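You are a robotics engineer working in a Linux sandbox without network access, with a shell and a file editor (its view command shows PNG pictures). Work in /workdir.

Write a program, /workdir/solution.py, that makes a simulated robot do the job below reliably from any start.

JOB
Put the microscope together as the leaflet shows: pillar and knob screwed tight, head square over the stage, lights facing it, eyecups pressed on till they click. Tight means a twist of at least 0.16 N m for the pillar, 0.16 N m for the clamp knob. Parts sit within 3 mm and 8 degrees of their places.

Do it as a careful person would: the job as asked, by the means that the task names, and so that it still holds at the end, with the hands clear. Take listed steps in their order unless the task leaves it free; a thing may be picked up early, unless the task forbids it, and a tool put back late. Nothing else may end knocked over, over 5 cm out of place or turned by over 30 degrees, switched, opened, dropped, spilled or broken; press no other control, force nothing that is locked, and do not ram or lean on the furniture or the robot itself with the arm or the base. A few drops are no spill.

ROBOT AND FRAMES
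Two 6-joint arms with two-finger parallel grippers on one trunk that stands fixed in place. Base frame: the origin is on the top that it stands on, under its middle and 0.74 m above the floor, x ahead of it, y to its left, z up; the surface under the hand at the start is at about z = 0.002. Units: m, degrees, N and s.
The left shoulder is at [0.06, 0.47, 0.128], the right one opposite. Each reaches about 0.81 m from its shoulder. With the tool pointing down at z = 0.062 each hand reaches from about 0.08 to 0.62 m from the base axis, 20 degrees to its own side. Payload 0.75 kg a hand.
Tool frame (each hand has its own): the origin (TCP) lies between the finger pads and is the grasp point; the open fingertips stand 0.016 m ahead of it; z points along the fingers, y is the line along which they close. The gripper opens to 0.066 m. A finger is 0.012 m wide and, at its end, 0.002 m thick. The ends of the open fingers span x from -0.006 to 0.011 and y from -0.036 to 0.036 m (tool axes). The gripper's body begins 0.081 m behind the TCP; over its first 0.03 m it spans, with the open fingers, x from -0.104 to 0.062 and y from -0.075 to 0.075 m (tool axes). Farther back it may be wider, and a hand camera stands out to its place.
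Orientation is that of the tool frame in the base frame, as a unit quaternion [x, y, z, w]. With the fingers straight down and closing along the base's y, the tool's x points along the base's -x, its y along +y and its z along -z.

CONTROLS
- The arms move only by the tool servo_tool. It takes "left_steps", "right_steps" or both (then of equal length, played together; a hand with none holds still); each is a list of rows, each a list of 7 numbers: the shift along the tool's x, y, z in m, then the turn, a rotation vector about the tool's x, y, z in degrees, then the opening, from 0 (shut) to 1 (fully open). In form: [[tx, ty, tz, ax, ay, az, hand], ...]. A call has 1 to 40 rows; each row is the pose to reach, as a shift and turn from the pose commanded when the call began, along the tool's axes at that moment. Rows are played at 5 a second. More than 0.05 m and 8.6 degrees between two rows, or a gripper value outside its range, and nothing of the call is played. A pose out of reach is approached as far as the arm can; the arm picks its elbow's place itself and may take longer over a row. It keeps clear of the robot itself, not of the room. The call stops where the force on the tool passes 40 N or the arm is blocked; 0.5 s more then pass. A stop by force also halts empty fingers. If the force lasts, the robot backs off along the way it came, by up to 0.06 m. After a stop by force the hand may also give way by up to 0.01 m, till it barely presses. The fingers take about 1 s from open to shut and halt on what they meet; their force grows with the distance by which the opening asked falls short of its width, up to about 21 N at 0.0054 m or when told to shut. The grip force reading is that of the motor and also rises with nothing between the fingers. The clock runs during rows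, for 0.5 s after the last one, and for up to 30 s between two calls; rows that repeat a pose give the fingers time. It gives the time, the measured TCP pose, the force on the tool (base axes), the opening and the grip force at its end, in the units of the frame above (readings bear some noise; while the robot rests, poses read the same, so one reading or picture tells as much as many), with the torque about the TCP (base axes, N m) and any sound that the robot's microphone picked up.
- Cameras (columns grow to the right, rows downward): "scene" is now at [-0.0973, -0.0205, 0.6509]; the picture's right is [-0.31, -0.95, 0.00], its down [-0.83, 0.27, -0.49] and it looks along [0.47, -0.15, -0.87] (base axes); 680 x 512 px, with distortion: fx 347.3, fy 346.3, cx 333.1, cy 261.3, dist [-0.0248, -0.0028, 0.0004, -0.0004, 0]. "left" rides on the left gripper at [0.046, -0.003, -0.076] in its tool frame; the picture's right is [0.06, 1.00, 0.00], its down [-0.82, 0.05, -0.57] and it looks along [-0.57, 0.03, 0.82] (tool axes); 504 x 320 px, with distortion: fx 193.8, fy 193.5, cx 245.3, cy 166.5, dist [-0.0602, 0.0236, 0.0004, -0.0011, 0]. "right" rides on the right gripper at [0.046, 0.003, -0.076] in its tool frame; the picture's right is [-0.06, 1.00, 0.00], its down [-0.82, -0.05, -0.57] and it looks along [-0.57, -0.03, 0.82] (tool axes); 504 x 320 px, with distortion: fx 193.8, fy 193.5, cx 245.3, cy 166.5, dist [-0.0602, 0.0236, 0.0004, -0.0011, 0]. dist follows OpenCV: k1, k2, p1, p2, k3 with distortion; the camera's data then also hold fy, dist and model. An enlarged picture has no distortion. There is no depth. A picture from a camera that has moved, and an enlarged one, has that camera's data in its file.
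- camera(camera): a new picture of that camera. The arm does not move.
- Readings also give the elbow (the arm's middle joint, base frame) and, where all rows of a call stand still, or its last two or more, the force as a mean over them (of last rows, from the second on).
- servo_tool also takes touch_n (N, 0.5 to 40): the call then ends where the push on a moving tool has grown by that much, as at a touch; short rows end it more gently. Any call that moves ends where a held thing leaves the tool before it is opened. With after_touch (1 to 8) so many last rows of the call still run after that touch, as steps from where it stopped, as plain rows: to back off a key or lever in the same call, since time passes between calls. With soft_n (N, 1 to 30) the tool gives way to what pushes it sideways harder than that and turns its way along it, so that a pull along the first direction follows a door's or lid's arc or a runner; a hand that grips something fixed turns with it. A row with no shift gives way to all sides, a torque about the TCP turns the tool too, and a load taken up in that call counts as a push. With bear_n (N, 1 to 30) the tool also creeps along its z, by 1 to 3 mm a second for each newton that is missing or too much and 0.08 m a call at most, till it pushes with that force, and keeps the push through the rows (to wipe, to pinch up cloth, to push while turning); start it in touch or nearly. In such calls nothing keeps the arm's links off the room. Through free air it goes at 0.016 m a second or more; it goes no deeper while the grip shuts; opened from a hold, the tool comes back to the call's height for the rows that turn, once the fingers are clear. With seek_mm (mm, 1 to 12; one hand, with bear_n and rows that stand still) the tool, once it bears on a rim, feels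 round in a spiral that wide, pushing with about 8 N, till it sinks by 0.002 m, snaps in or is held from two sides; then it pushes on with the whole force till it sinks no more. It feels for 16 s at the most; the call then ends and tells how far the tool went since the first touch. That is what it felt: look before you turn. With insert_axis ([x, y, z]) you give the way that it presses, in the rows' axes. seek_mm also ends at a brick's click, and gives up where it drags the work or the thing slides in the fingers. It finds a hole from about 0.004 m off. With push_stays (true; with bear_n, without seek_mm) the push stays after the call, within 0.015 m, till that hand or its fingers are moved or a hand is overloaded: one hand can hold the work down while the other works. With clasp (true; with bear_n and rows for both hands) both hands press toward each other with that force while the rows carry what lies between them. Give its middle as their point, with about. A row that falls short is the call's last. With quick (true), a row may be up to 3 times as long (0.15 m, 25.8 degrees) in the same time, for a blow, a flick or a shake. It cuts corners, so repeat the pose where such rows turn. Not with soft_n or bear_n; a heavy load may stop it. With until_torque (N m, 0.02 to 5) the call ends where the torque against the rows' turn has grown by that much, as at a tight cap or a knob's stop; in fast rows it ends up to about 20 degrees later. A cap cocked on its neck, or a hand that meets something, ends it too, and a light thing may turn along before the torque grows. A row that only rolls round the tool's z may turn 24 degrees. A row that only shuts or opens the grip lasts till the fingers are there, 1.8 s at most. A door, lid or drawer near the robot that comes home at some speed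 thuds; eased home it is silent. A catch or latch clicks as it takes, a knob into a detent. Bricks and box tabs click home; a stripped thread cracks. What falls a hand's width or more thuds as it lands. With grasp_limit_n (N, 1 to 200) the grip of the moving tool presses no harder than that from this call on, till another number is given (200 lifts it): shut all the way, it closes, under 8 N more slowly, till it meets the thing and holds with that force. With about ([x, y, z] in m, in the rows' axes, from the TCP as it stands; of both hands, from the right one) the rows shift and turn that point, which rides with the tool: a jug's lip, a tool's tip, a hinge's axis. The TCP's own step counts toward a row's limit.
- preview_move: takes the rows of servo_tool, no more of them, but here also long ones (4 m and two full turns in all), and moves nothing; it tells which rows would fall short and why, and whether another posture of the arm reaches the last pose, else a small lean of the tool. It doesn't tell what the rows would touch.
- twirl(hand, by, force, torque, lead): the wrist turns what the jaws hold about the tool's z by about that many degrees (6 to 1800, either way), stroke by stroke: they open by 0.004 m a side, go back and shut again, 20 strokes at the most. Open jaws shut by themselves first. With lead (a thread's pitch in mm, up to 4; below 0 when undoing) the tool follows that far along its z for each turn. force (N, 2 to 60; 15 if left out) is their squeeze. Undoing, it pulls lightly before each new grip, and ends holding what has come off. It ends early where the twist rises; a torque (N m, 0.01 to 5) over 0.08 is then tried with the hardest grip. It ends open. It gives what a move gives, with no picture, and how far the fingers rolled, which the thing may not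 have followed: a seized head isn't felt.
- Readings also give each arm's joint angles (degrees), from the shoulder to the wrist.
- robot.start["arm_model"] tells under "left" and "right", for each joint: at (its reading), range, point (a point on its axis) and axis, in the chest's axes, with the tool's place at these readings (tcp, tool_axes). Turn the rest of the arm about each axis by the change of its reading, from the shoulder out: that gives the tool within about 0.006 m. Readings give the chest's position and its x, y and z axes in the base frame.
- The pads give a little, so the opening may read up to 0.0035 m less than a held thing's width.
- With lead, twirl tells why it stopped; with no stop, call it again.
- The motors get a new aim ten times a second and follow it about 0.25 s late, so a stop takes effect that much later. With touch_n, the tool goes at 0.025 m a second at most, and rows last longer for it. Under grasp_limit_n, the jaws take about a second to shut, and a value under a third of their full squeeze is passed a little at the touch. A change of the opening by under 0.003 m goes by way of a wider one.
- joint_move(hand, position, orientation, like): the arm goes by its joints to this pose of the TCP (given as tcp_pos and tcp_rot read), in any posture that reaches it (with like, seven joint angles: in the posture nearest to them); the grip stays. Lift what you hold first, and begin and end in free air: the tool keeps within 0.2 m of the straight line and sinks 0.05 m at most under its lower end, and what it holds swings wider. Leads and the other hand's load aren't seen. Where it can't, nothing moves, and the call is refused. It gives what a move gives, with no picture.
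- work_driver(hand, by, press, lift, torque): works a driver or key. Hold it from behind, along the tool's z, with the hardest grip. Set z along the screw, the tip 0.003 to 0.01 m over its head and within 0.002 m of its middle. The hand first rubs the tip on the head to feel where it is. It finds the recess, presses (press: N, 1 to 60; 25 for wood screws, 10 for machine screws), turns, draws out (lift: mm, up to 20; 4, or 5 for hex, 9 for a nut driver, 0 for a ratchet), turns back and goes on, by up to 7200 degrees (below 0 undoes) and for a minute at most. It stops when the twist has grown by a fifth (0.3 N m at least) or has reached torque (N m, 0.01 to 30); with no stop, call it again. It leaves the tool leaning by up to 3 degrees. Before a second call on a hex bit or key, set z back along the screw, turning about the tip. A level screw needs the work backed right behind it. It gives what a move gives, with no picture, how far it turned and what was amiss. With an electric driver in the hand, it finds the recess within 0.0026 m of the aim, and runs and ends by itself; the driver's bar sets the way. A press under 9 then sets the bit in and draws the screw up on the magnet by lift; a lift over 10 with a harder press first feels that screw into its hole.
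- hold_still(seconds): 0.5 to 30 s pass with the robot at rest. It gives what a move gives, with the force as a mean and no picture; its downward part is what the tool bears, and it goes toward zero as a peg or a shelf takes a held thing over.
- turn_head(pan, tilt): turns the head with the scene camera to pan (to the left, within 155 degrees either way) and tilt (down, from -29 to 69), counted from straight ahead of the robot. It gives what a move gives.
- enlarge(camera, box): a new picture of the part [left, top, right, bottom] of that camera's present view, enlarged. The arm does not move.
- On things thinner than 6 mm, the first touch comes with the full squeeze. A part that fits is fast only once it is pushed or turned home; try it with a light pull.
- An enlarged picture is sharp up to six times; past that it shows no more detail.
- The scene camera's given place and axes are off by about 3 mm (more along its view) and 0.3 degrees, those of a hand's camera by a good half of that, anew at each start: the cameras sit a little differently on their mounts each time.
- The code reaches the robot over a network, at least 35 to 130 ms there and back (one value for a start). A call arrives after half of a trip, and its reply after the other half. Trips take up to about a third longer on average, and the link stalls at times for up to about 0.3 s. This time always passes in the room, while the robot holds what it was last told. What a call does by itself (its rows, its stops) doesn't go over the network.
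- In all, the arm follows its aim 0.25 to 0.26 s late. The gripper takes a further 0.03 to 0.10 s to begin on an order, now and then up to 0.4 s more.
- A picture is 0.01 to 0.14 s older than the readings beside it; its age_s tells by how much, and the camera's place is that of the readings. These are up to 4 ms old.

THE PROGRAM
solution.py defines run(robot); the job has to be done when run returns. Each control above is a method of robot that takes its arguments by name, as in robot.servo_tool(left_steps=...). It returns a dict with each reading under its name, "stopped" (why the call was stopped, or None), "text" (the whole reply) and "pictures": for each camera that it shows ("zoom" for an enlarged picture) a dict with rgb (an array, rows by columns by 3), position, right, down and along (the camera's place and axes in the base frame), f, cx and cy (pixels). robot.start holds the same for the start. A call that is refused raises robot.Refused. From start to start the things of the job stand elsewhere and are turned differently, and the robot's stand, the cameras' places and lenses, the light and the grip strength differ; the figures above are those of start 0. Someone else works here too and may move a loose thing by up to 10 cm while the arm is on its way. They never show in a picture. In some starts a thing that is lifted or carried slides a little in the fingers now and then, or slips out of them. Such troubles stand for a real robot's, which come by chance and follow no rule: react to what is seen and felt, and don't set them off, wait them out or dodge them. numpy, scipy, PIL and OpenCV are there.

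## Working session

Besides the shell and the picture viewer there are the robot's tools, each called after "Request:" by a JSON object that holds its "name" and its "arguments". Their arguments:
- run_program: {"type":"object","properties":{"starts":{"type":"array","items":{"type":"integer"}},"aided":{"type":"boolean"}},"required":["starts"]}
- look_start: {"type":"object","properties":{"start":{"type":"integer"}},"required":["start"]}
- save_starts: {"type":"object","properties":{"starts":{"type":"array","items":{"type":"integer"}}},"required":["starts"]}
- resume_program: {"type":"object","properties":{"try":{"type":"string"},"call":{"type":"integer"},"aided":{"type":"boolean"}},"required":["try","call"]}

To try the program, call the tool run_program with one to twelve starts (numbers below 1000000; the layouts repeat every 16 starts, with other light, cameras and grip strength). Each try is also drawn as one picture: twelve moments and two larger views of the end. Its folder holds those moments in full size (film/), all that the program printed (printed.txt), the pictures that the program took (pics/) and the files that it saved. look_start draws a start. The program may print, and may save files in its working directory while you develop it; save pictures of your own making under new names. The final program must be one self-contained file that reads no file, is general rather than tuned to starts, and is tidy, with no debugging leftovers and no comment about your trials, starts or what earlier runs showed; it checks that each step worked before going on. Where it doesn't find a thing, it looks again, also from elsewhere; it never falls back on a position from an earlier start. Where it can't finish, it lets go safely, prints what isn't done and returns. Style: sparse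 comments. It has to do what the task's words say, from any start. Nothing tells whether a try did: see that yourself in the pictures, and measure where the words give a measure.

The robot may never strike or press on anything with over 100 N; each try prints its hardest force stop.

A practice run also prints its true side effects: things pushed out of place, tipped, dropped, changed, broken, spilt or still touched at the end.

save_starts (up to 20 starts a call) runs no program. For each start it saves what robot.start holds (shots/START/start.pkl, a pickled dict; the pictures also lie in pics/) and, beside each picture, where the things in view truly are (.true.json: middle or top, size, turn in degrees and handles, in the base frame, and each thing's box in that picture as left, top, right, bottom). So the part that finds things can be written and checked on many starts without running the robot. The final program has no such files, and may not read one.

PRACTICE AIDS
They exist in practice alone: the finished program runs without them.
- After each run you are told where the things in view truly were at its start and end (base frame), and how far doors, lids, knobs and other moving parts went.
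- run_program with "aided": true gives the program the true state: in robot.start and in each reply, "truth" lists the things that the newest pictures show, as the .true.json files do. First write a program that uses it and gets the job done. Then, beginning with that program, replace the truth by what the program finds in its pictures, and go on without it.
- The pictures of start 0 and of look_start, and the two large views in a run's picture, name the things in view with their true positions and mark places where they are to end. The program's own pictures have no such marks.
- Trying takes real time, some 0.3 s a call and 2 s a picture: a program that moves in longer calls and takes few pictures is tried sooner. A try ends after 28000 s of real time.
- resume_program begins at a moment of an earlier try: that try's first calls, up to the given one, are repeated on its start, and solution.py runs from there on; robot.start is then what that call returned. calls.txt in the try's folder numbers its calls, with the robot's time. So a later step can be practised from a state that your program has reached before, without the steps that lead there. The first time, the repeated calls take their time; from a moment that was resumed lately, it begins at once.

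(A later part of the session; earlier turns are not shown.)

```bash
cd /workdir; cat src/i_bench.py
```

```text
# ---------------------------------------------------------------- seeing the bench

AREA = (0.04, 0.62, -0.6, 0.27)
SIGHT = (0.02, 0.76, -0.68, 0.36)
PARK = {'left': (0.27, 0.45, 0.3), 'right': (0.27, -0.56, 0.3)}
LOOKOUTS = [('right', 0.24, -0.46), ('right', 0.44, -0.42), ('right', 0.2, -0.22), ('left', 0.26, 0.2), ('right', 0.42, -0.16)]
BASE_DOUBT = doubt((1, 1, 0.1), (0.05, 0.05, 0.5))


class Lost(Trouble):
    def __init__(self, part, how='is not where it was'):
        super().__init__(f'the {part.kind} {how}')
        self.part = part


def stack_doubts(host):
    """How a fitted part and those that carry it may have moved on one another."""
    if host.parent is None:
        return {host: BASE_DOUBT} if host.mesh else {}
    swivel = host.T[:3, :3] @ vec(0, STUD - STAGE, 0) * MM if host.kind == 'bracket' else np.zeros(3)
    return {host: doubt(0.5, (0.5, 0.5, 2.5), pivot=swivel)} | stack_doubts(host.parent)


def pointing_down(side, place):
    place = vec(*place)
    return pose(tool_axes(-EZ, level(heading(place - SHOULDER[side]) + 90)), place)


def corners(body):
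    return apply(body.T, body.mesh.points[::5])


def blot(image, top, bodies):
    for body in bodies:
        hull = cv2.convexHull(top.project(apply(body.T, body.mesh.points)).astype(np.int32))
        cv2.fillConvexPoly(image, hull, 0)
        cv2.polylines(image, [hull], True, 0, 9)
    return image


def leaflet_dots(top, bodies):
    """Points on the sheets that lean against the wall, and on the wall behind them."""
    rgb = top.rgb
    paper = (np.ptp(rgb, axis=2) < 0.2 * rgb.max(2)).astype(np.uint8)
    paper = cv2.morphologyEx(paper, cv2.MORPH_CLOSE, np.ones((9, 9)))
    paper = blot(paper, top, [b for b in bodies if b.kind in ('base', 'head', 'bracket', 'pillar')])
    paper = cv2.morphologyEx(paper, cv2.MORPH_OPEN, np.ones((60, 50)))
    labels = cv2.connectedComponents(paper)[1]
    paper = np.isin(labels, labels[0][labels[0] > 0])
    paper[int((SIGHT[1] - 0.36) * MAP_SCALE):] = False
    u = np.arange(0, paper.shape[1], 5)
    u = u[paper[:, u].any(0)]
    if not len(u):
        return np.zeros((0, 3))
    feet = np.column_stack([SIGHT[1] - (len(paper) - paper[::-1, u].argmax(0)) / MAP_SCALE, SIGHT[3] - u / MAP_SCALE, 0 * u])
    sheets = feet[:, None] + np.linspace(0, 1, 60)[:, None] * vec(0.16, 0, 0.27)
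    wall = np.stack(np.meshgrid(np.percentile(feet[:, 0], 50) + 0.16, np.arange(-0.7, 0.5, 0.01), np.arange(0, 0.6, 0.01)), -1)
    return np.vstack([sheets.reshape(-1, 3), wall.reshape(-1, 3)])


def bare_spots(top, bodies):
    """Places on the table, each with the distance to the nearest edge that is not one of these bodies'."""
    smooth = cv2.GaussianBlur(top.rgb, (0, 0), 1.2)
    slope = np.linalg.norm(np.dstack([cv2.Sobel(smooth, -1, *d) for d in ((1, 0), (0, 1))]), axis=2)
    plain = (blot(slope, top, bodies) < 0.25) & top.seen
    clear = cv2.distanceTransform(plain.astype(np.uint8), cv2.DIST_L2, 5) / MAP_SCALE
    places = np.array([(x, y, 0) for x in np.arange(0.1, 0.5, 0.02) for y in np.arange(-0.5, 0.11, 0.02)])
    u, v = top.project(places).astype(int).T
    return places, clear[v, u]


class Bench:
    """Keeps track of the parts and the hands by what the cameras show."""

    def __init__(self, robot):
        self.robot = robot
        self.arms = {side: Arm(robot, side) for side in ('right', 'left')}
        self.missing = [Body(MESHES[kind], kind=kind) for kind, n in COUNT.items() for _ in range(n)]
        self.base = self.missing[0]
        self.parts, self.inspected, self.shunned, self.walls, self.scene = [], [], [], np.zeros((0, 3)), None

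    def loose(self):
        return [p for p in self.parts if p.parent is None and p.kind in PINCHES]

    def room(self, *without):
        return Room([p for p in self.parts if p not in without], self.walls, self.scene.T[:3, 3], self.shunned)

    def robot_bodies(self):
        return [b for arm in self.arms.values() for b in [arm.hand] + arm.fingers]

    def carry(self, arm, T):
        load = apply(arm.held.local, arm.held.mesh.skin[::3]) if arm.held else np.zeros((0, 3))
        arm.follow(arm.paced(route(self.room(arm.held), arm, T, load), 0.03 if arm.held else 0.04))

    def park(self, arm):
        T = pointing_down(arm.side, PARK[arm.side])
        if norm(arm.T[:3, 3] - T[:3, 3]) > 0.05:
            self.carry(arm, T)

    def take_turn(self, arm):
        for other in self.arms.values():
            if other is not arm:
                self.park(other)
        if not arm.calibrated:
            self.calibrate(arm)

    def chart(self):
        views = [self.scene.view(balance=not self.parts)]
        x0, x1, y0, y1 = AREA
        box = zoom_box(views[0], np.array([[x, y, z] for x in (x0, x1) for y in (y0, y1) for z in (0, 0.1)]), 0)
        return views + self.scene.tiles(box, 3, 3)

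    def survey(self):
        """Clears the view, finds the parts, and corrects the scene camera's place by them."""
        for arm in self.arms.values():
            out = arm.T[:3, 3] - SHOULDER[arm.side]
            lifted = SHOULDER[arm.side] * (1, 1, 0) + level(heading(out)) * min(norm(out[:2]), 0.38) + EZ * max(0.3, arm.T[2, 3])
            stations = [arm.near(pointing_down(arm.side, p)) for p in (lifted, PARK[arm.side])]
            arm.follow(arm.paced([arm.q] + stations, 0.04))
        for pan, tilt in (-22, 56), (-32, 52), (-12, 60):
            self.robot.turn_head(pan=pan, tilt=tilt)
            self.scene = Eye(self.robot, 'scene', self.robot.camera(camera='scene')['pictures']['scene'])
            views = self.chart()
            top = map_of(views, SIGHT)
            self.find(top, AREA)
            if self.base in self.parts:
                break
        else:
            raise Trouble('the base was not found')
        free = {p: lying_doubt(p) for p in self.parts}
        free[self.base], free[self.scene] = doubt((6, 6, 0.1), (0.05, 0.05, 5)), doubt(4, 0.4)
        fit(views[1:] + self.scene.zoom(corners(self.base)), self.parts, free, reaches=(3, 2, 1.2, 1))
        top = map_of(views, SIGHT)
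        self.find_all(top)
        self.walls, self.spots = leaflet_dots(top, self.parts), bare_spots(top, self.parts)

    def find(self, top, area, **how):
        """Takes up those of the missing parts that the map shows."""
        wanted = [p for p in self.missing if p.parent is None]
        if wanted:
            for body in detect(top, [p.kind for p in wanted], self.parts + self.robot_bodies(), area, **how):
                part = next(p for p in self.missing if p.kind == body.kind and p.parent is None)
                part.T = resting('base', EZ, heading(body.T[:3, 0]), body.middle, TABLE) if part is self.base else body.T
                self.parts += [p for p in self.missing if p.rides_on(part)]
                self.missing = [p for p in self.missing if p not in self.parts]

    def find_all(self, top, area=SIGHT):
        """Looks for the missing parts where they were, as they usually stand, as they lie after a fall, and on the base."""
        self.find(top, area, guesses=self.guesses())
        self.find(top, area, ups=FALLEN)
        if self.base in self.parts:
            x, y, _ = self.base.middle
            ups = {kind: USUAL[kind] + FALLEN.get(kind, []) for kind in PINCHES}
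            self.find(top, (x - 0.1, x + 0.1, y - 0.1, y + 0.1), ups=ups, floor=0.021)

    def guesses(self):
        return [(p.kind, p.T) for p in self.missing if p.local[:3, 3].any()]

    def forget(self, part):
        part.attach(None)
        self.missing += [p for p in self.parts if p.rides_on(part)]
        self.parts = [p for p in self.parts if p not in self.missing]
        self.inspected = [p for p in self.inspected if p in self.parts]

    def strays(self, view, least, parts):
        """The parts that the view should show plainly, but does not."""
        others = self.parts + [b for arm in self.arms.values() for b in arm.links()]
        return [p for p in parts if colour_share(view, p, others)[1] > (0.3 if p is self.base else 0.8) and quality(view, p, others) < least]

    def watch(self):
        for part in self.strays(self.scene.view(), 0.3, self.loose() + [self.base]):
            raise Lost(part)

    def verify(self, top, parts, doubts, least=0.5):
        """Follows the parts that have moved a little, and forgets those that are gone."""
        for part in self.strays(top, 0.65, parts):
            fit([top], list(doubts(part)), doubts(part), self.parts, (5, 3, 1.5))
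        for part in self.strays(top, least, parts):
            self.forget(part)

    def review(self):
        """Looks the bench over again, and finds the parts that are no longer where they were."""
        for arm in self.arms.values():
            self.park(arm)
        top = map_of(self.chart(), SIGHT)
        self.verify(top, [self.base] * (self.base in self.parts), lambda part: {part: BASE_DOUBT / 4})
        if self.base in self.missing:
            self.find(top, SIGHT, guesses=self.guesses())
        self.verify(top, [p for p in self.parts if p.parent and p.rides_on(self.base)], stack_doubts, 0.35)
        self.verify(top, [p for p in self.parts if p.parent is None and p is not self.base], lambda part: {part: 4 * lying_doubt(part)})
        self.find_all(top)
        self.spots = bare_spots(top, self.parts)

    def search(self, kind):
        """Looks for a part with the hands' cameras, from one place after another."""
        part = next(p for p in self.missing if p.kind == kind)
        aim = part.middle if part.local[:3, 3].any() else vec(0.35, -0.15, 0)
        for side, x, y in sorted(LOOKOUTS, key=lambda at: abs(norm(aim[:2] - at[1:]) - 0.22)):
            arm = self.arms[side]
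            T = pose(tool_axes(-EZ, level(heading(aim - (x, y, 0)) + 90)), (x, y, 0.3))
            if arm.held or arm.joints(T) is None:
                continue
            self.take_turn(arm)
            arm.opening = WIDEST
            self.carry(arm, T)
            views = [arm.eye.view()]
            views += arm.eye.tiles([0, 0, *views[0].size], 2, 2)
            self.align(arm, views[0])
            self.find_all(map_of(views, SIGHT))
            if sum(p.kind == kind for p in self.missing) == 0 or part in self.parts:
                return
        raise Trouble(f'the {kind} is nowhere to be seen')

    def calibrate(self, arm):
        """Finds where the hand truly is, from over the table, and where its camera sits on it."""
        aim = self.base.middle if arm.side == 'right' else vec(0.24, 0.1, 0)
        arm.opening = WIDEST
        self.carry(arm, pointing_down(arm.side, aim * (1, 1, 0) + (0, -0.04 if arm.side == 'right' else 0.04, 0.24)))
        wide = arm.eye.view(balance=True)
        tips = np.vstack([apply(f.T, np.array([[0, 0, 0.016], [0, 0, -0.02]])) for f in arm.fingers])
        fit(arm.eye.zoom(tips, 25), arm.fingers, {arm.eye: doubt(1.5, 0.1)}, reaches=(3, 2, 1))
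        covariance = self.align(arm, wide)[1]
        if covariance is None:
            raise Trouble(f'the {arm.side} camera does not show the parts')
        arm.learn(covariance)
        arm.calibrated = True

    def sight(self, arm, views, landmarks, subjects, reaches, priors):
        """Fits the hand and the subjects, allowing for small errors in the landmarks' places."""
        loose = {b: doubt(2, 2) if b.kind == 'light' else doubt(0.8, 0.5) for b in landmarks if b not in subjects and b is not self.base}
        kept = {b: b.local for b in loose}
        share, covariance = fit(views, [b for b in dict.fromkeys([*subjects, *landmarks]) if b.mesh], {arm.hand: arm.doubt()} | subjects | loose,
                                self.parts + self.robot_bodies(), reaches, priors, most=160)
        for b, local in kept.items():
            b.local = local
        return share, covariance[:6, :6]

    def align(self, arm, view):
        """Corrects the hand's pose by all that its camera shows."""
        shown = [p for p in self.parts if not p.rides_on(arm.hand) and view.shows(view.project(p.middle), -40)]
        prior, best = arm.T, (0.0, arm.T, None)
        root, chance = np.linalg.cholesky(np.linalg.inv(arm.doubt())), np.random.default_rng(0)
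        reaches = (10, 5, 2.5, 1.5) if arm.calibrated else (25, 15, 8, 4, 2)
        for attempt in range(12 if shown else 0):
            arm.hand.T = moved(prior, root @ chance.normal(size=6) * (attempt > 0))
            share, covariance = self.sight(arm, [view], shown, {}, reaches, {arm.hand: prior})
            best = max(best, (share, arm.T, covariance), key=lambda b: b[0])
            if best[0] > (0.6 if arm.calibrated else 0.7) - 0.02 * attempt:
                break
        arm.hand.T = best[1] if best[0] > 0.35 else prior
        return shown, best[2] if best[0] > 0.35 else None

    def portrait(self, part):
        """The scene camera's view of a resting part, for use when a hand hides it."""
        views = self.scene.zoom(corners(part), 14)
        for view in views:
            view.robot_then = [Body(b.mesh, b.T) for arm in self.arms.values() for b in arm.links()]
        return views

    def inspect(self, part):
        """Finds how high a part lies, by looking at it from a second place."""
        for arm in sorted(self.arms.values(), key=lambda arm: norm(part.middle - SHOULDER[arm.side]) + 0.15 * (arm.side == 'left')):
            out = (part.middle - SHOULDER[arm.side]) * (1, 1, 0)
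            T = pointing_down(arm.side, SHOULDER[arm.side] * (1, 1, 0) + unit(out) * np.clip(norm(out) - 0.04, 0.2, 0.47) + EZ * 0.2)
            if arm.joints(T) is not None:
                self.take_turn(arm)
                earlier = self.portrait(part)
                self.carry(arm, T)
                self.look(arm, {part: lying_doubt(part) / 9}, corners(part), earlier)
                break
        self.inspected.append(part)

    def look(self, arm, subjects, focus, earlier=None, least=0.42):
        """Fits the hand and the subjects (a dict of their information matrices) to close views of the focus points."""
        wide = arm.eye.view()
        close = arm.eye.zoom(focus, 25)
        far = self.scene.zoom(focus, 14) if earlier is None else earlier
        priors = {b: b.local for b in [arm.hand, self.scene, *subjects]}
        shown = self.align(arm, wide)[0]
        others = self.parts + self.robot_bodies()
        fit([wide] + far, list(subjects), subjects, others, (8, 5, 3), priors)
        views = [wide] + close + far
        parallax = {self.scene: doubt(0.1, 0.1, pivot=self.base.middle - self.scene.T[:3, 3])} if far else {}
        covariance = self.sight(arm, views, shown, subjects | parallax, (3, 1.8, 1), priors)[1]
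        scores = {b: max(quality(v, b, others) for v in views if not v.robot_then) for b in subjects}
        lost = [b for k, b in enumerate(subjects) if scores[b] < (0.3 if k else least)]
        if lost:
            for b, local in priors.items():
                b.local = local
            raise Lost(lost[0])
        arm.learn(covariance)
        return scores
```

```bash
cd /workdir; cat src/j_hands.py; cat dev/hook.py
```

```text
# ---------------------------------------------------------------- picking and placing

LEAN = {'pillar': 0, 'knob': 0, 'eyecup': 16, 'eyepiece': 23, 'head': 16, 'bracket': 16}
DETOUR = 2.0


def held_doubt(arm, slip=1.0):
    """How a part can have moved between the fingers."""
    pivot = apply(arm.T, vec(0, 0, 0.01)) - arm.held.T[:3, 3]
    return doubt(vec(2.5 * slip, 0.3, 2.5 * slip), vec(0.4, 6 * slip, 0.6), arm.T, pivot)


def distance(a, b):
    return cKDTree(apply(a.T, a.mesh.skin)).query(apply(b.T, b.mesh.skin[::3]))[0].min()


class Handler(Bench):
    def stops(self, part, room, side=None, room_wanted=1):
        """Poses in which the part may be put down for a while, upright or with that side up, each with a cost."""
        up = EZ if side is None else side
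        span = np.linalg.norm(apply(resting(part.kind, up), part.mesh.points)[:, :2], axis=1).max()
        places, bare = self.spots
        free = np.array([room.free(np.array([p + EZ * z for z in (0.01, 0.04, 0.08)]), 16) for p in places])
        costs = room_wanted * ramp(free - span, 0.02 + 0.03 * room_wanted, 0.01) + 1.5 * ramp(bare - span, 0.012, -0.005)
        chosen = []
        for k in np.argsort(costs):
            if bare[k] > 0.6 * span and free[k] > span + 0.012 and all(norm(places[k] - places[j]) > 0.035 for j in chosen):
                chosen.append(k)
        yaws = [0] if part.kind in ROUND and side is None else range(0, 360, 30)
        return [(costs[k], twins(part.kind, resting(part.kind, up, yaw, places[k], TABLE))) for k in chosen[:40] for yaw in yaws]

    def holds(self, part, cramped=False):
        """The holds (an arm and a grasp each) for a part as it lies, and those of them that serve to fit it."""
        holds = [(arm, grasp) for grasp in grasps(part, cramped) for arm in self.arms.values()]
        return holds, [(arm, grasp) for arm, grasp in holds if abs(grasp.lean) <= LEAN.get(part.kind, 180) and grasp.cost < MAKESHIFT]

    def plan(self, part, goals, perches):
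        """The cost of taking the part to one of the goals, the first move of that, and whether it is the only one."""
        room = self.room(part)
        start, end = Site(room, part, twins(part.kind, part.T)), Site(room, part, [raised(T, 2 * MM) for T in goals])
        holds, last = self.holds(part)
        direct = best_move(start, end, last)
        plans = [(direct.cost, direct, True)]
        if direct.cost > DETOUR + 0.5 and best_move(start, Anywhere(), holds).arm:
            ways = [(self.stops(part, room, lying_up(part) if perches else None), last)] if not perches or part.T[2, 2] < 0.9 else []
            if perches:
                ways.append(([(1.0, [raised(T, 2 * MM)]) for T in perches], self.holds(Body(part.mesh, goals[0], kind=part.kind))[1]))
            for stops, onward in ways:
                limit = min(30, *(plan[0] - DETOUR for plan in plans))
                cost, move = best_detour(room, part, start, end, stops, holds, onward, limit)
                plans.append((cost + DETOUR, move, False))
        return min(plans, key=lambda plan: plan[0])

    def aside(self, part, cramped=False, hold=None):
        """A move that puts the part down in the open, upright if that can be done."""
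        room = self.room(part)
        holds, last = self.holds(part, cramped)
        start = Anywhere() if hold else Site(room, part, twins(part.kind, part.T))
        last = [(arm, grasp) for arm, grasp in last if arm.side == 'right']
        sides = [None] * (part.kind != 'light') + [part.side if hold else lying_up(part)] * (part.kind in ROUND + ('light',))
        for side in sides if hold or best_move(start, Anywhere(), holds).arm else []:
            stops = [(cost, poses) for cost, poses in self.stops(part, room, side, 3) if hold or norm(poses[0][:2, 3] - part.T[:2, 3]) > 0.07]
            move = best_detour(room, part, start, Anywhere(), stops, [hold] if hold else holds, last if side is None else holds)[1]
            if move.arm:
                return move
        return Move()

    def resting_on(self, part):
        """The loose parts that would be lifted along with this one."""
        way = cKDTree(np.vstack([apply(raised(part.T, h), part.mesh.skin) for h in (0.005, 0.01, 0.02, 0.035)]))
        return [p for p in self.loose() if p is not part and way.query(apply(p.T, p.mesh.skin), distance_upper_bound=0.01)[0].min() < 1.8 * MM]

    def in_the_way(self, part, cramped):
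        """The loose parts without which the fingers would get at this one."""
        near = sorted((p for p in self.loose() if p is not part and distance(p, part) < 0.1), key=lambda p: distance(p, part))
        holds = self.holds(part, cramped)[0]
        for group in [[p] for p in near[:4]] + [near[:k] for k in range(2, len(near) + 1)]:
            if best_move(Site(self.room(part, *group), part, twins(part.kind, part.T)), Anywhere(), holds).arm:
                yield from group

    def approach(self, part, move):
        """Goes to the part, looks at it closely, and puts the open fingers round it."""
        arm, grasp = move.arm, move.grasp
        self.take_turn(arm)
        part.T, arm.opening, arm.grasp = move.start, grasp.opening, grasp
        self.intent, earlier = grasp.tool_at(part), self.portrait(part)
        self.carry(arm, backed(self.intent, grasp.standoff))
        self.watch()
        for distance in (grasp.standoff, 0.018):
            arm.settle(backed(grasp.tool_at(part), distance), 2.5)
            self.look(arm, stack_doubts(part) if part.parent else {part: lying_doubt(part) * 2}, corners(part), earlier, 0.5)
        T = grasp.tool_at(part)
        arm.settle(backed(T, 0.018), min(2.5, (grasp.opening - grasp.width) / MM / 4))
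        arm.glide(backed(T, 0.006), 0.006)
        arm.settle(backed(T, 0.005), 1.2)
        arm.glide(T, 0.003, touching=True)

    def pick(self, part, move):
        arm, grasp = move.arm, move.grasp
        self.approach(part, move)
        arm.grip(0)
        if not 0.87 * grasp.width - 0.002 < arm.width < grasp.width + 0.003:
            raise Lost(part, 'was missed')
        part.side = lying_up(part)
        part.attach(arm.hand)
        closing = part.local[1, :3] * (1, 1, 0) if part.kind in ROUND + ('light',) else grasp.closing
        point, R = apply(part.local, grasp.point * MM), swing(part.local[:3, :3] @ closing, EY)
        part.local, arm.held = pose(R, point * (1, 0, 1) - R @ point) @ part.local, part

    def lift(self, arm, height):
        """Goes straight up that far, or as far as the arm can."""
        for share in (1, 0.75, 0.5, 0.25):
            if arm.line(arm.T, raised(arm.T, share * height), -3):
                return arm.glide(raised(arm.T, share * height), 0.008, touching=True)

    def hover(self, arm, host, seat, height):
        """Holds the part over its seat on the host, as both cameras see them."""
        part = arm.held
        target = lambda h: raised(host.T @ seat, h) @ inv(part.local)
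        self.intent = target(0)
        self.carry(arm, target(height + 0.012))
        if not host.mesh:
            self.watch()
        for slip, h in ((1, height + 0.012), (0.15, height), (0.1, height)):
            arm.settle(target(h), 2)
            self.look(arm, {part: held_doubt(arm, slip)} | stack_doubts(host), np.vstack([corners(part), apply(host.T @ seat, part.mesh.points[::5])]))
            d = gap(arm.T, target(h))
            if (h == height or not host.mesh) and norm(d[:2]) < 3 * MM and np.degrees(norm(d[3:])) < 2.5:
                break
        q = arm.joints(target(2 * MM), 0)
        fingers, rest = (0, 0) if q is None else self.room(part).around(arm, q, (arm.grasp.opening, arm.width), TABLE - 1.5 * MM)
        if fingers < 0.9 * MM or rest < 3 * MM:
            raise Trouble(f'the {part.kind} sits badly in the fingers')

    def lower(self, arm, host, seat, entry, rest=0.0, newtons=5):
        """Lets the part down past the rim at the entry height; gives the height at which it came to rest."""
        part = arm.held
        target = lambda h: raised(host.T @ seat, h) @ inv(part.local)
        height = lambda: part.T[2, 3] - (host.T @ seat)[2, 3]
        arm.glide(target(entry + 0.005), 0.006)
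        arm.settle(target(entry + 0.004), 0.9 if host.mesh else 2, part.local[:3, 3])
        arm.glide(target(max(entry - 0.004, rest - 0.001)), 0.003, touching=True)
        before = np.inf
        while rest - 0.006 < height() < before - 1.5 * MM:
            before = height()
            arm.press(newtons)
        return height()

    def let_go(self, arm, parent=None):
        part, arm.held = arm.held, None
        part.attach(parent)
        arm.relax()
        arm.grip(arm.grasp.opening)
        self.back_off(arm)

    def back_off(self, arm):
        for share in (1, 0.75, 0.5):
            if arm.line(arm.T, backed(arm.T, share * arm.grasp.standoff), -3):
                return arm.glide(backed(arm.T, share * arm.grasp.standoff), 0.012)

    def set_down(self, arm, T):
        part, table = arm.held, Body()
        self.hover(arm, table, T, 0.01)
        if self.lower(arm, table, T, 0.002, newtons=2) > 0.008:
            raise Trouble(f'something is under the {part.kind}')
        self.let_go(arm)
        self.look(arm, {part: lying_doubt(part)}, corners(part), least=0.6)
        self.inspected.append(part)

    def put_aside(self, arm):
        """Puts down what the hand holds, as it holds it now."""
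        grasp = copy(arm.grasp)
        grasp.tool = inv(arm.held.local)
        move = self.aside(arm.held, hold=(arm, grasp))
        if not move.arm:
            move = self.aside(arm.held, hold=(arm, arm.grasp))
        if not move.arm:
            raise Trouble(f'there is no place for the {arm.held.kind}')
        self.set_down(arm, move.end)


# ---- development only
import pickle, os, time, glob, traceback
np.set_printoptions(precision=1, suppress=True, linewidth=200)
KIND={'microscope base':'base','gooseneck light':'light','stage plate':'plate','focus bracket':'bracket','microscope head':'head','eyepiece':'eyepiece','pillar':'pillar','clamp knob':'knob','eyecup':'eyecup'}
LOG = open('log.txt', 'w')
def log(*a): print(f'[{Spy.n} {Spy.t:.0f}s]', *a, file=LOG, flush=True)
class Spy:
    n = 0; t = 0; truth = []; views = []
    def __init__(self, robot): self.r = robot; self.start = robot.start; self.Refused = robot.Refused
    def __getattr__(self, name):
        def call(**k):
            try: r = getattr(self.r, name)(**k)
            except self.Refused as e:
                Spy.n += 1; log('REFUSED', name, e); raise
            Spy.n += 1; Spy.t = r.get('time_s', Spy.t)
            if name == 'servo_tool' and len(k.get('right_steps', ())) == 5 and not hasattr(Spy, 'keys'): Spy.keys = 1; log(list(r), r['text'][:1500])
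            if r.get('truth') and k.get('camera') == 'scene':
                Spy.truth = r['truth']
            if name not in ('camera', 'enlarge', 'turn_head'):
                extra = {a: np.round(b, 2).tolist() if isinstance(b, list) else b for a, b in k.items() if not a.endswith('steps') and a not in ('grasp_limit_n', 'insert_axis')}
                s = 'left' if 'left_steps' in k or k.get('hand') == 'left' else 'right'
                keep = [l for l in r['text'].splitlines() if not l.startswith(('left', 'right', 'chest', 'head pan', 'truth', 'time_s'))]
                if extra or r.get('stopped') or keep:
                    log('    >', name, extra, 'F', r.get(s + '_mean force', r[s + '_force']), 'Tq', r[s + '_torque'], 'w', r[s + '_grip_width'], '|', ' / '.join(keep)[:400])
            return r
        return call
def draw(view, bodies, others=(), k=1):
    im = (np.clip(view.rgb * 0.85, 0, 1) ** 0.7 * 255).astype(np.uint8)
    im = cv2.resize(im, None, fx=k, fy=k, interpolation=cv2.INTER_CUBIC)
    for b in bodies:
        o = Outline(view, b, list(bodies) + list(others), spacing=5, most=500)
        o.search(3)
        for p, t, fa in zip(o.at, o.match(1.2)[1], o.faint):
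            cv2.circle(im, tuple(np.round(((p + .5) * k - .5) * 16).astype(int)), 12, ((0, 255, 255) if fa else (0, 255, 0)) if t > .25 else ((255, 0, 255) if fa else (255, 0, 0)), -1, cv2.LINE_AA, 4)
    return im
def strip(ims, name, h=320):
    ims = [cv2.resize(i, (i.shape[1] * h // i.shape[0], h), interpolation=cv2.INTER_AREA) for i in ims]
    cv2.imwrite(name, np.hstack(ims)[..., ::-1])
def pr(d): return f'{d[:3] * 1000} {np.degrees(d[3:])}'
def wrap_log(cls, name, after=None, before=None):
    f = getattr(cls, name)
    def g(self, *a, **k):
        t0 = time.process_time()
        if before: before(self, *a, **k)
        r = f(self, *a, **k)
        if after:
            cpu = time.process_time() - t0
            log(name, after(self, r, *a), f'cpu {cpu:.0f}' * (cpu > 3))
        return r
    setattr(cls, name, g)
wrap_log(Bench, 'sight', before=lambda s, arm, views, *a: setattr(Spy, 'views', views))
_look = Bench.look
def look(self, arm, subjects, *a, **k):
    T0 = arm.T; L = {b: b.local for b in subjects}; q = None
    try:
        q = _look(self, arm, subjects, *a, **k)
        log('  look', arm.side[0], 'hand', pr(gap(T0, arm.T)), '|', ' | '.join(f'{b.kind} q={q[b]:.2f} {pr(gap(L[b], b.local))}' for b in subjects))
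        return q
    finally:
        strip([draw(v, self.parts + arm.fingers, self.robot_bodies()) for v in Spy.views], f'look{Spy.n:04d}{"x" * (q is None)}.jpg')
Bench.look = look
_map_of = map_of
def map_of(*a):
    Spy.top = _map_of(*a); return Spy.top
def show_map(s, r, *a):
    strip([draw(Spy.top, s.parts, s.robot_bodies())], f'map{Spy.n:04d}.jpg', 800)
    return 'missing ' + str([p.kind for p in s.missing])
def mv(m): return f'{m.arm.side} lean {m.grasp.lean} depth {m.grasp.depth} open {m.grasp.opening*1000:.0f} ' + (f'q {m.arm.joints(m.start @ m.grasp.tool)}' if m.start is not None else '') + (f' -> {m.arm.joints(m.end @ m.grasp.tool)} end {m.end[:3,3]*1000}' if m.end is not None else '') if m.arm else 'none'
def truth(bench, parts):
    if not Spy.truth: return
    bench.robot.camera(camera='scene')
    for p in parts:
        ts = [t for t in Spy.truth if KIND.get(t['name']) == p.kind]
        if ts:
            t = min(ts, key=lambda t: norm(vec(*t['centre']) - p.middle))
            log('      truth', p.kind, 'est-true', (p.middle - t['centre']) * 1000, 'true', t['centre'], 'yaw', t.get('yaw'), f'(est {heading(p.T[:3,0]):.1f})', 'tilt', t.get('tilt'), f'(est {angle(p.T[:3,2],EZ):.1f})', t.get('foot_top_z'))
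for n in 'survey', 'review', 'search': wrap_log(Bench, n, show_map)
wrap_log(Bench, 'calibrate', lambda s, r, arm: f'{arm.side} {arm.error[:6]} {arm.error[6:9]*1000} eye {arm.eye.local[:3,3]*1000}')
wrap_log(Bench, 'inspect', lambda s, r, p: truth(s, [p]))
wrap_log(Handler, 'plan', lambda s, r, part, *a: f'{part.kind} at {part.middle*1000} cost {r[0]:.2f} direct {r[2]} ' + mv(r[1]))
wrap_log(Handler, 'aside', lambda s, r, part, *a: f'{part.kind} at {part.middle*1000} ' + mv(r))
wrap_log(Handler, 'pick', lambda s, r, part, m: f'{part.kind} width {m.arm.width*1000:.1f} of {m.grasp.width*1000:.1f}')
wrap_log(Handler, 'lower', lambda s, r, *a: f'{r*1000:.1f}', before=lambda s, arm, *a, **k: (log('  before lower: in hand', arm.held.local[:3,3]*1000, np.degrees(np.arcsin(arm.held.local[:2,2]))), truth(s, [arm.held, s.base])))
wrap_log(Handler, 'set_down', lambda s, r, arm, T: truth(s, [s.latest]))
wrap_log(Job, 'catches', lambda s, r, *a: r)
wrap_log(Job, 'click', lambda s, r, *a: r)
wrap_log(Job, 'screw', lambda s, r, *a: r)
wrap_log(Job, 'fasten', lambda s, r, arm, seat: (truth(s, [seat.part, s.base]), seat.kind, seat.miss(seat.part)[0] * 1000, np.round(seat.miss(seat.part)[1:], 1), [(t.kind, t.miss(t.part, True)[0] * 1000, round(t.miss(t.part, True)[2], 1)) for t in s.seats if t.part and t.kind in ('head', 'bracket')])[1:])
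wrap_log(Job, 'recover', before=lambda s, e: log('RECOVER', repr(e), '\n' + ''.join(traceback.format_tb(e.__traceback__)[-3:])))
wrap_log(Job, 'fill', before=lambda s, seats: (log('==== STEP', seats[0].kind), save(s, 'step_' + seats[0].kind)))
wrap_log(Job, 'refasten', before=lambda s, seat: (log('==== REFASTEN', seat.kind), save(s, 'refasten_' + seat.kind)))
wrap_log(Job, 'tighten', lambda s, r, arm, seat: (r, seat.turned, np.round(arm.drags, 2).tolist(), yaws(s)), before=lambda s, arm, seat: log('tighten from', seat.turned, yaws(s)))
wrap_log(Job, 'square', lambda s, r, arm, seat: (seat.miss(seat.part, True)[0] * 1000, seat.miss(seat.part, True)[2]))
wrap_log(Arm, 'twist', lambda s, r, d: f'{d} q5 {s.q[5]:.1f} -> {r:.2f}')
def yaws(b):
    if not Spy.truth: return ''
    b.robot.camera(camera='scene')
    return {t['name'].split()[-1]: t['yaw'] for t in Spy.truth if t['name'] in ('clamp knob', 'focus bracket', 'pillar', 'microscope base')}
_view = Eye.view
def view(self, *a, **k):
    T = self.arm and self.arm.T; v = _view(self, *a, **k)
    if self.arm: d = gap(T, self.arm.T); log('      viewgap', d[:3] * 1000, 'tool', T[:3, :3].T @ d[:3] * 1000, np.degrees(d[3:]))
    return v
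Eye.view = view
wrap_log(Arm, 'roll', lambda s, r, *a: f'{r} q5 {s.q[5]:.0f} T {s.T[:3,3]*1000} tq {s.torque[2]} F {s.force} w {s.width*1000:.1f}')
_glide = Arm.glide
def glide(self, T, *a, **k):
    d0 = gap(self.T, T); _glide(self, T, *a, **k); log('      glide', pr(d0), '->', pr(gap(self.T, T)), 'F', self.force)
Arm.glide = glide
ALL_MESHES = dict(MESHES, palm=PALM, f0=FINGERS[0], f1=FINGERS[1], link=LINK)
def save(bench, name):
    class P(pickle.Pickler):
        def persistent_id(self, o):
            if isinstance(o, Spy): return ('robot',)
            if isinstance(o, Mesh): return ('mesh', [k for k, m in ALL_MESHES.items() if m is o][0])
            if isinstance(o, type) and o.__name__ in globals() and globals()[o.__name__] is o and o.__module__ == Bench.__module__: return ('cls', o.__name__)
    with open(f'{name}_{Spy.n}.pkl', 'wb') as f: P(f).dump(bench)
def load(robot, path):
    class U(pickle.Unpickler):
        def persistent_load(self, p): return robot if p[0] == 'robot' else ALL_MESHES[p[1]] if p[0] == 'mesh' else globals()[p[1]]
    path = glob.glob('/workdir/runs/' + path)[0]
    b = U(open(path, 'rb')).load(); Spy.n = int(path.split('_')[-1][:-4])
    r = robot.hold_still(seconds=0.5)
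    for arm in b.arms.values(): old = arm.q; arm.read(r); arm.aim = arm.aim + arm.q - old
    return b
RESUME = None
_run = run
def run(robot):
    robot = Spy(robot)
    try:
        if RESUME:
            job = load(robot, RESUME); job.assemble(); job.leave()
        else: _run(robot)
    except Exception:
        log(traceback.format_exc()); raise
    log('END')
```

```bash
cd /workdir; cat src/k_job.py
```

```text
# ---------------------------------------------------------------- the job

TURNS = {'pillar': 3, 'knob': 6}
TWIST = {'pillar': 0.27, 'knob': 0.22}  # N m at which the tightening ends
WRIST = 160
MOST_SETBACKS, MOST_MOVES = 14, 60


def place(x, y, z, yaw=0):
    return pose(rot(EZ, yaw), vec(x, y, z) * MM)


class Seat:
    """Where a part belongs on its host, and the heights over that at which it enters and at which it rests unforced."""

    def __init__(self, kind, below, local, entry, rest=0.0):
        self.kind, self.below, self.local, self.entry, self.rest = kind, below, local, entry * MM, rest * MM
        self.part, self.locked, self.turned = None, False, 0.0

    @property
    def fast(self):
        return self.part is not None and (self.locked or not self.rest)

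    @property
    def T(self):
        return (self.below.part or self.below).T @ self.local

    @property
    def ideal(self):
        """The seat's pose when all that is below it stands square."""
        return self.below.ideal @ self.local if self.below else self.part.T

    def miss(self, part, ideal=False):
        """How far the part is off this seat: its shift, and its tilt and turn in degrees."""
        d = inv(self.ideal if ideal else self.T) @ part.T
        turn = 0 if self.kind in ROUND else wrap(2 * heading(d[:3, 0])) / 2 if self.kind == 'head' else heading(d[:3, 0])
        return d[:3, 3], angle(d[:3, 2], EZ), turn

    def holds(self, part):
        offset, tilt, turn = self.miss(part)
        offset[2] -= np.clip(offset[2], -2.5 * MM, self.rest)
        offset[0] *= 0.2 if self.kind == 'bracket' else 1
        return norm(offset) < 2.6 * MM and tilt < 6 and abs(turn) < (20 if self.kind == 'light' else 7)

    def askew(self, mm):
        offset, _, turn = self.miss(self.part, ideal=True)
        return abs(offset[0]) > mm * MM or abs(turn) > 2 * mm


def seats_on(base):
    """The leaflet's steps, each a list of seats."""
    ground = Seat('base', None, None, 0)
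    ground.part = base
    bracket = Seat('bracket', ground, place(0, STAGE, 115.3), 53)
    head = Seat('head', bracket, place(0, 0, -11.5), 42.3)
    eyepieces = [Seat('eyepiece', head, place(x, 0, 84.2), 18.8) for x in (-TUBE, TUBE)]
    return [[Seat('plate', ground, place(0, STAGE, 18.7), 2.5)],
            [Seat('light', ground, place(x, STAGE, 19.8, yaw), 9) for x, yaw in ((SOCKET, 180), (-SOCKET, 0))],
            [Seat('pillar', ground, place(0, STUD, 20.7), 10, 4.5)],
            [bracket], [Seat('knob', ground, place(0, STUD, 160), 9, 8)], [head], eyepieces,
            [Seat('eyecup', seat, place(0, 0, 32.8), 6.4, 3) for seat in eyepieces]]


class Job(Handler):
    def __init__(self, robot):
        super().__init__(robot)
        self.steps = seats_on(self.base)
        self.seats = [seat for step in self.steps for seat in step]
        self.intent, self.latest, self.squarings = None, None, 0

    def guesses(self):
        seats = [s for s in self.seats if not s.part and s.below.part in self.parts]
        return super().guesses() + [(s.kind, s.T) for s in seats]

    def take_stock(self):
        """Notes which seats are filled."""
        for seat in self.seats:
            if seat.part and (seat.part.parent is None or not seat.below.part):
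                seat.part.attach(None)
                seat.part = None
            if not seat.part and seat.below.part in self.parts:
                for part in self.loose():
                    if part.kind == seat.kind and seat.holds(part) and not seat.part:
                        part.attach(seat.below.part)
                        seat.part = part

    def regrip(self, arm, T, newtons):
        """Lets go of a screwed part, winds the wrist back, and takes hold again at this tool pose."""
        arm.grip(arm.grasp.width + 0.011)
        arm.roll(-WRIST)
        arm.settle(pose(tool_axes(-EZ, arm.T[:3, 1]), T[:3, 3]), 1.3)
        arm.grip(0, newtons)

    def stroke(self, arm, seat, to, stride=23):
        """Turns the part along its thread; tells whether it met resistance."""
        before = arm.q[5]
        stopped = arm.roll(to, stride, until_torque=0.1)
        seat.turned += arm.q[5] - before
        arm.drags += [] if stopped else [arm.torque[2]]
        return stopped

    def catches(self, arm, seat):
        """Starts the thread, and tries it with a light pull."""
        self.stroke(arm, seat, WRIST, 12)
        T = arm.T
        arm.glide(raised(T, 0.004), 0.003, touching=True)
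        caught = arm.T[2, 3] < T[2, 3] + 2.2 * MM
        arm.relax()
        return caught

    def tighten(self, arm, seat):
        """Turns on in small steps till the twist at rest stays high."""
        twists, start = [0, 0], arm.q[5]
        while arm.q[5] < start + 100 or np.mean(twists[-2:]) > 0.08:
            twists.append(arm.twist(4 if np.mean(twists[-2:]) < 0.05 else 1.5 if twists[-1] < 0.35 else 0))
            stalled = len(twists) > 14 and np.mean(twists[-12:]) > 0.2
            if stalled or np.mean(twists[-3:]) > TWIST[seat.kind] and min(twists[-3:]) > 0.17:
                return True
            if len(twists) > 70:
                break
        seat.turned += arm.q[5] - start
        return False

    def screw(self, arm, seat):
        """Runs the part down its thread, stroke by stroke, and tightens it."""
        whole, stopped = 360 * TURNS[seat.kind], False
        grip = seat.T @ shift(0, 0, arm.grasp.tool[2, 3])
        for _ in range(TURNS[seat.kind] + 7):
            left = whole - seat.turned
            near = stopped or -40 < left < 50
            self.regrip(arm, raised(grip, max(left, 0) / whole * seat.rest), 200 if near else 8)
            if near and self.tighten(arm, seat):
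                arm.grip(arm.grasp.opening)
                return True
            stopped = not near and self.stroke(arm, seat, min(WRIST, arm.q[5] + left - 35) if left > 0 else WRIST, 23 if left > 0 else 8)
        return False

    def click(self, arm, seat):
        for newtons in (8, 12, 16):
            if not arm.clicked:
                arm.press(newtons)
        return arm.clicked

    def square(self, arm, seat):
        """Swings the seated part, and the bracket with it, square over the stage."""
        part = arm.held
        arm.relax()
        for _ in range(3):
            self.look(arm, {part: held_doubt(arm, 0.2)} | stack_doubts(seat.below.part), corners(part))
            if not seat.askew(0.8):
                break
            offset, _, turn = seat.miss(part, ideal=True)
            T = shift(-offset[0] * seat.ideal[:3, 0]) @ turned(part.T, EZ, -turn) @ inv(part.local)
            arm.settle(T, 0.7, part.local[:3, 3])
        return True

    def insert(self, arm, seat, goal):
        """Puts the held part into its seat, or on its thread."""
        part, host, screwed = arm.held, seat.below.part, seat.kind in SCREWED
        local = inv(host.T) @ goal
        if screwed:
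            local = local @ pose(rot(EZ, arm.near(goal @ inv(part.local))[5] + WRIST - 10))
        height = lambda: seat.miss(part)[0][2]
        enough = seat.rest + max(2.5 * MM, (seat.entry - seat.rest) / 2)
        for attempt in range(3):
            self.hover(arm, host, local, seat.entry + 0.008)
            if screwed and angle(part.local[:3, 2], -EZ) > 4.5 + len(self.shunned):
                raise Trouble(f'the {seat.kind} sits crooked in the fingers')
            arm.clicked, seat.locked, seat.turned = False, False, 0.0
            self.lower(arm, host, local, seat.entry, seat.rest, 3 if screwed else 5)
            if height() > enough and attempt:
                arm.press(6, seek_mm=6)
            if height() < enough and (self.catches(arm, seat) if screwed else not seat.rest or self.click(arm, seat)):
                return
            arm.relax()
            self.lift(arm, seat.entry + 0.012 - height())
        raise Trouble(f'the {seat.kind} does not go in')

    def fasten(self, arm, seat):
        """Screws, presses or swings the part home if it needs that, lets go, and looks whether it sits right."""
        part, seat.part = arm.held, arm.held
        finish = {'pillar': self.screw, 'knob': self.screw, 'eyecup': self.click, 'head': self.square}.get(seat.kind)
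        seat.locked = bool(finish and finish(arm, seat) and seat.rest)
        self.let_go(arm, seat.below.part)
        if seat.locked:
            part.local = seat.local
        self.look(arm, {part: doubt(0.4, 0.4) if seat.locked else doubt(2, 3)} | stack_doubts(seat.below.part), corners(part))
        if not seat.locked and not seat.holds(part):
            part.attach(None)
            raise Trouble(f'the {seat.kind} does not sit right')
        if not seat.fast:
            raise Trouble(f'the {seat.kind} is not fast yet')

    def refasten(self, seat):
        site = Site(self.room(seat.part), seat.part, twins(seat.kind, seat.part.T))
        move = best_move(site, Anywhere(), self.holds(seat.part)[1])
        if not move.arm:
            raise Trouble(f'the {seat.kind} cannot be taken')
        self.pick(seat.part, move)
        move.arm.clicked = False
        self.fasten(move.arm, seat)

    def size_up(self, part):
        if part not in self.inspected and (part.kind == 'light' or abs(part.T[2, 2]) < 0.9):
            self.inspect(part)

    def choose(self, seats):
        """The next move toward filling one of these empty seats: a part, its move, and whether that leads to a seat."""
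        kind, goals = seats[0].kind, [T for seat in seats for T in twins(seat.kind, seat.T)]
        perches = [T @ pose(rot(EZ, a)) for T in goals for a in (90, 180, 270) if kind == 'light']
        parts = sorted((p for p in self.loose() if p.kind == kind), key=lambda p: (p is not self.latest, len(self.resting_on(p))))
        for other in self.resting_on(parts[0]):
            self.size_up(other)
            move = self.aside(other)
            if move.arm:
                return other, move, False
        for part in parts:
            self.size_up(part)
            cost, move, direct = self.plan(part, goals, perches)
            if move.arm:
                return part, move, direct
        crowd = sorted((p for p in self.loose() if norm(p.middle - goals[0][:3, 3]) < 0.2 and p.kind != kind), key=lambda p: -p.middle[2])
        for cramped in (False, True):
            for part in parts:
                first = crowd if part is self.latest and not cramped else [part]
                for other in itertools.chain(first, self.in_the_way(part, cramped)):
                    move = self.aside(other, cramped)
                    if move.arm:
                        return other, move, False
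        raise Trouble(f'the {kind} cannot be taken')

    def next_move(self):
        """What to do next, as a method and its argument; None when all is done."""
        self.take_stock()
        for arm in self.arms.values():
            if arm.held:
                return self.put_aside, arm
        if self.base in self.missing:
            return self.search, 'base'
        for seats in self.steps:
            for seat in seats:
                if seat.part and seat.kind == 'head' and self.squarings < 3 and seat.askew(2):
                    self.squarings += 1
                    return self.refasten, seat
                if seat.part and not seat.fast:
                    return self.refasten, seat
            if not all(seat.part for seat in seats):
                return self.fill, [seat for seat in seats if not seat.part]
        return None

    def fill(self, seats):
        """Makes one move toward filling one of these seats."""
        if not any(p.kind == seats[0].kind for p in self.loose()):
            return self.search(seats[0].kind)
        part, move, direct = self.choose(seats)
        self.latest, arm = part, move.arm
        self.pick(part, move)
        self.lift(arm, max([0.03] + [s.entry + 0.012 for s in seats if norm(s.miss(part)[0]) < s.entry + 0.01 and s.kind == part.kind]))
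        seat = min(seats, key=lambda s: norm(s.T[:3, 3] - move.end[:3, 3]))
        if norm(seat.T[:3, 3] - move.end[:3, 3]) > 0.005:
            return self.set_down(arm, move.end)
        self.insert(arm, seat, raised(move.end, -2 * MM))
        if direct:
            return self.fasten(arm, seat)
        self.let_go(arm)
        self.look(arm, {part: doubt(2, 3)}, corners(part))

    def withdraw(self, arm):
        """Gets the hand clear after a setback, leaving a seated part where it is."""
        arm.read(self.robot.hold_still(seconds=0.5))
        part = arm.held
        seat = next((s for s in self.seats if part and s.part is part), None)
        if seat:
            self.let_go(arm, seat.below.part)
        elif part and arm.width > arm.grasp.width * 0.5 and arm.opening == 0:
            arm.relax()
            self.lift(arm, 0.065)
        elif arm.grasp and arm.T[2, 3] < 0.28:
            if part:
                arm.held = None
                self.forget(part)
            arm.relax()
            arm.grip(max(arm.opening, arm.grasp.opening))
            self.back_off(arm)

    def recover(self, trouble):
        if self.intent is not None:
            self.shunned.append(self.intent)
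        self.intent = None
        for arm in self.arms.values():
            self.withdraw(arm)
        if isinstance(trouble, Lost) and trouble.part in self.loose():
            self.forget(trouble.part)
        self.review()

    def assemble(self):
        setbacks, trouble, checked = 0, None, False
        for _ in range(MOST_MOVES):
            try:
                if trouble:
                    self.recover(trouble)
                trouble = None
                move = self.next_move()
                if move:
                    checked = False
                    move[0](move[1])
                elif checked:
                    return
                else:
                    self.review()
                    checked = True
            except (Trouble, self.robot.Refused) as error:
                print(f'Setback: {error}.')
                setbacks, trouble = setbacks + 1, error
                if setbacks > MOST_SETBACKS:
                    return

    def leave(self):
        """Empties the hands and takes them away."""
        for arm in self.arms.values():
            for action in self.withdraw, self.put_aside, self.park:
                try:
                    if arm.held or action == self.park:
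                        action(arm)
                except (Trouble, self.robot.Refused) as error:
                    print(f'While leaving: {error}.')


def run(robot):
    job = Job(robot)
    try:
        job.survey()
        job.assemble()
        job.leave()
    except (Trouble, robot.Refused) as error:
        print(f'Could not begin: {error}.')
    undone = [seat.kind for seat in job.seats if not seat.fast]
    print('Not fitted: ' + ', '.join(undone) + '.' if undone else 'The microscope is put together.')
```

```bash
cd /workdir; cat dev/lg.sh; grep -n -A8 RECOVER runs/025_start3/log.txt | cut -c1-220 | head -80; cat runs/025_start3/printed.txt; grep -n "STEP\|REFASTEN" runs/025_start3/log.txt
```

```text
#!/bin/sh
# lg.sh RUN lo hi [extra grep -v pattern]
awk -F'[][ ]' -v lo=$2 -v hi=$3 '/^\[[0-9]+ [0-9]+s\]/{on=($2>=lo && $2<=hi)} on' /workdir/runs/$1/log.txt | grep -v "${4:-glide\|viewgap\|truth base\|twist\|roll\|until_torque\|hold_still}" | grep -v "^  File\|^    [a-z^~]\|^ *$" | cut -c1-${W:-240}
219:[237 326s] RECOVER Lost('the light was missed') 
220-  File "solution.py", line 2008, in fill
221-    self.pick(part, move)
222-    ~~~~~~~~~^^^^^^^^^^^^
223-  File "solution.py", line 2136, in g
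224-    r = f(self, *a, **k)
225-  File "solution.py", line 1673, in pick
226-    raise Lost(part, 'was missed')
227-
--
262:[286 400s] RECOVER Lost('the light was missed') 
263-  File "solution.py", line 2008, in fill
264-    self.pick(part, move)
265-    ~~~~~~~~~^^^^^^^^^^^^
266-  File "solution.py", line 2136, in g
267-    r = f(self, *a, **k)
268-  File "solution.py", line 1673, in pick
269-    raise Lost(part, 'was missed')
270-
--
273:[290 404s] RECOVER Refused('row 1 steps farther than a row can; nothing moved') 
274-  File "solution.py", line 2103, in call
275-    try: r = getattr(self.r, name)(**k)
276-             ~~~~~~~~~~~~~~~~~~~~~^^^^^
279-           ~~~~~~~~~~~~^^
--
698:[764 1041s] RECOVER Trouble('the right arm has no clear way') 
699-  File "solution.py", line 1691, in hover
700-    self.carry(arm, target(height + 0.012))
701-    ~~~~~~~~~~^^^^^^^^^^^^^^^^^^^^^^^^^^^^^
702-  File "solution.py", line 1369, in carry
703-    arm.follow(arm.paced(route(self.room(arm.held), arm, T, load), 0.03 if arm.held else 0.04))
704-                         ~~~~~^^^^^^^^^^^^^^^^^^^^^^^^^^^^^^^^^^^
705-  File "solution.py", line 1273, in route
706-    raise Trouble(f'the {arm.side} arm has no clear way')
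Setback: the light was missed.
Setback: the light was missed.
Setback: row 1 steps farther than a row can; nothing moved.
Setback: the right arm has no clear way.
The microscope is put together.
2:[16 10s] ==== STEP plate
59:[55 84s] ==== STEP light
95:[97 147s] ==== STEP light
132:[139 196s] ==== STEP light
168:[181 254s] ==== STEP light
193:[209 291s] ==== STEP light
232:[253 337s] ==== STEP light
287:[306 413s] ==== STEP light
316:[339 470s] ==== STEP light
362:[389 538s] ==== STEP pillar
437:[472 655s] ==== STEP bracket
477:[514 703s] ==== STEP knob
506:[547 740s] ==== STEP knob
581:[632 872s] ==== STEP head
620:[677 933s] ==== STEP eyepiece
654:[714 976s] ==== STEP eyepiece
685:[748 1014s] ==== STEP eyecup
727:[796 1072s] ==== STEP eyecup
763:[832 1109s] ==== STEP eyecup
796:[869 1165s] ==== STEP eyecup
```

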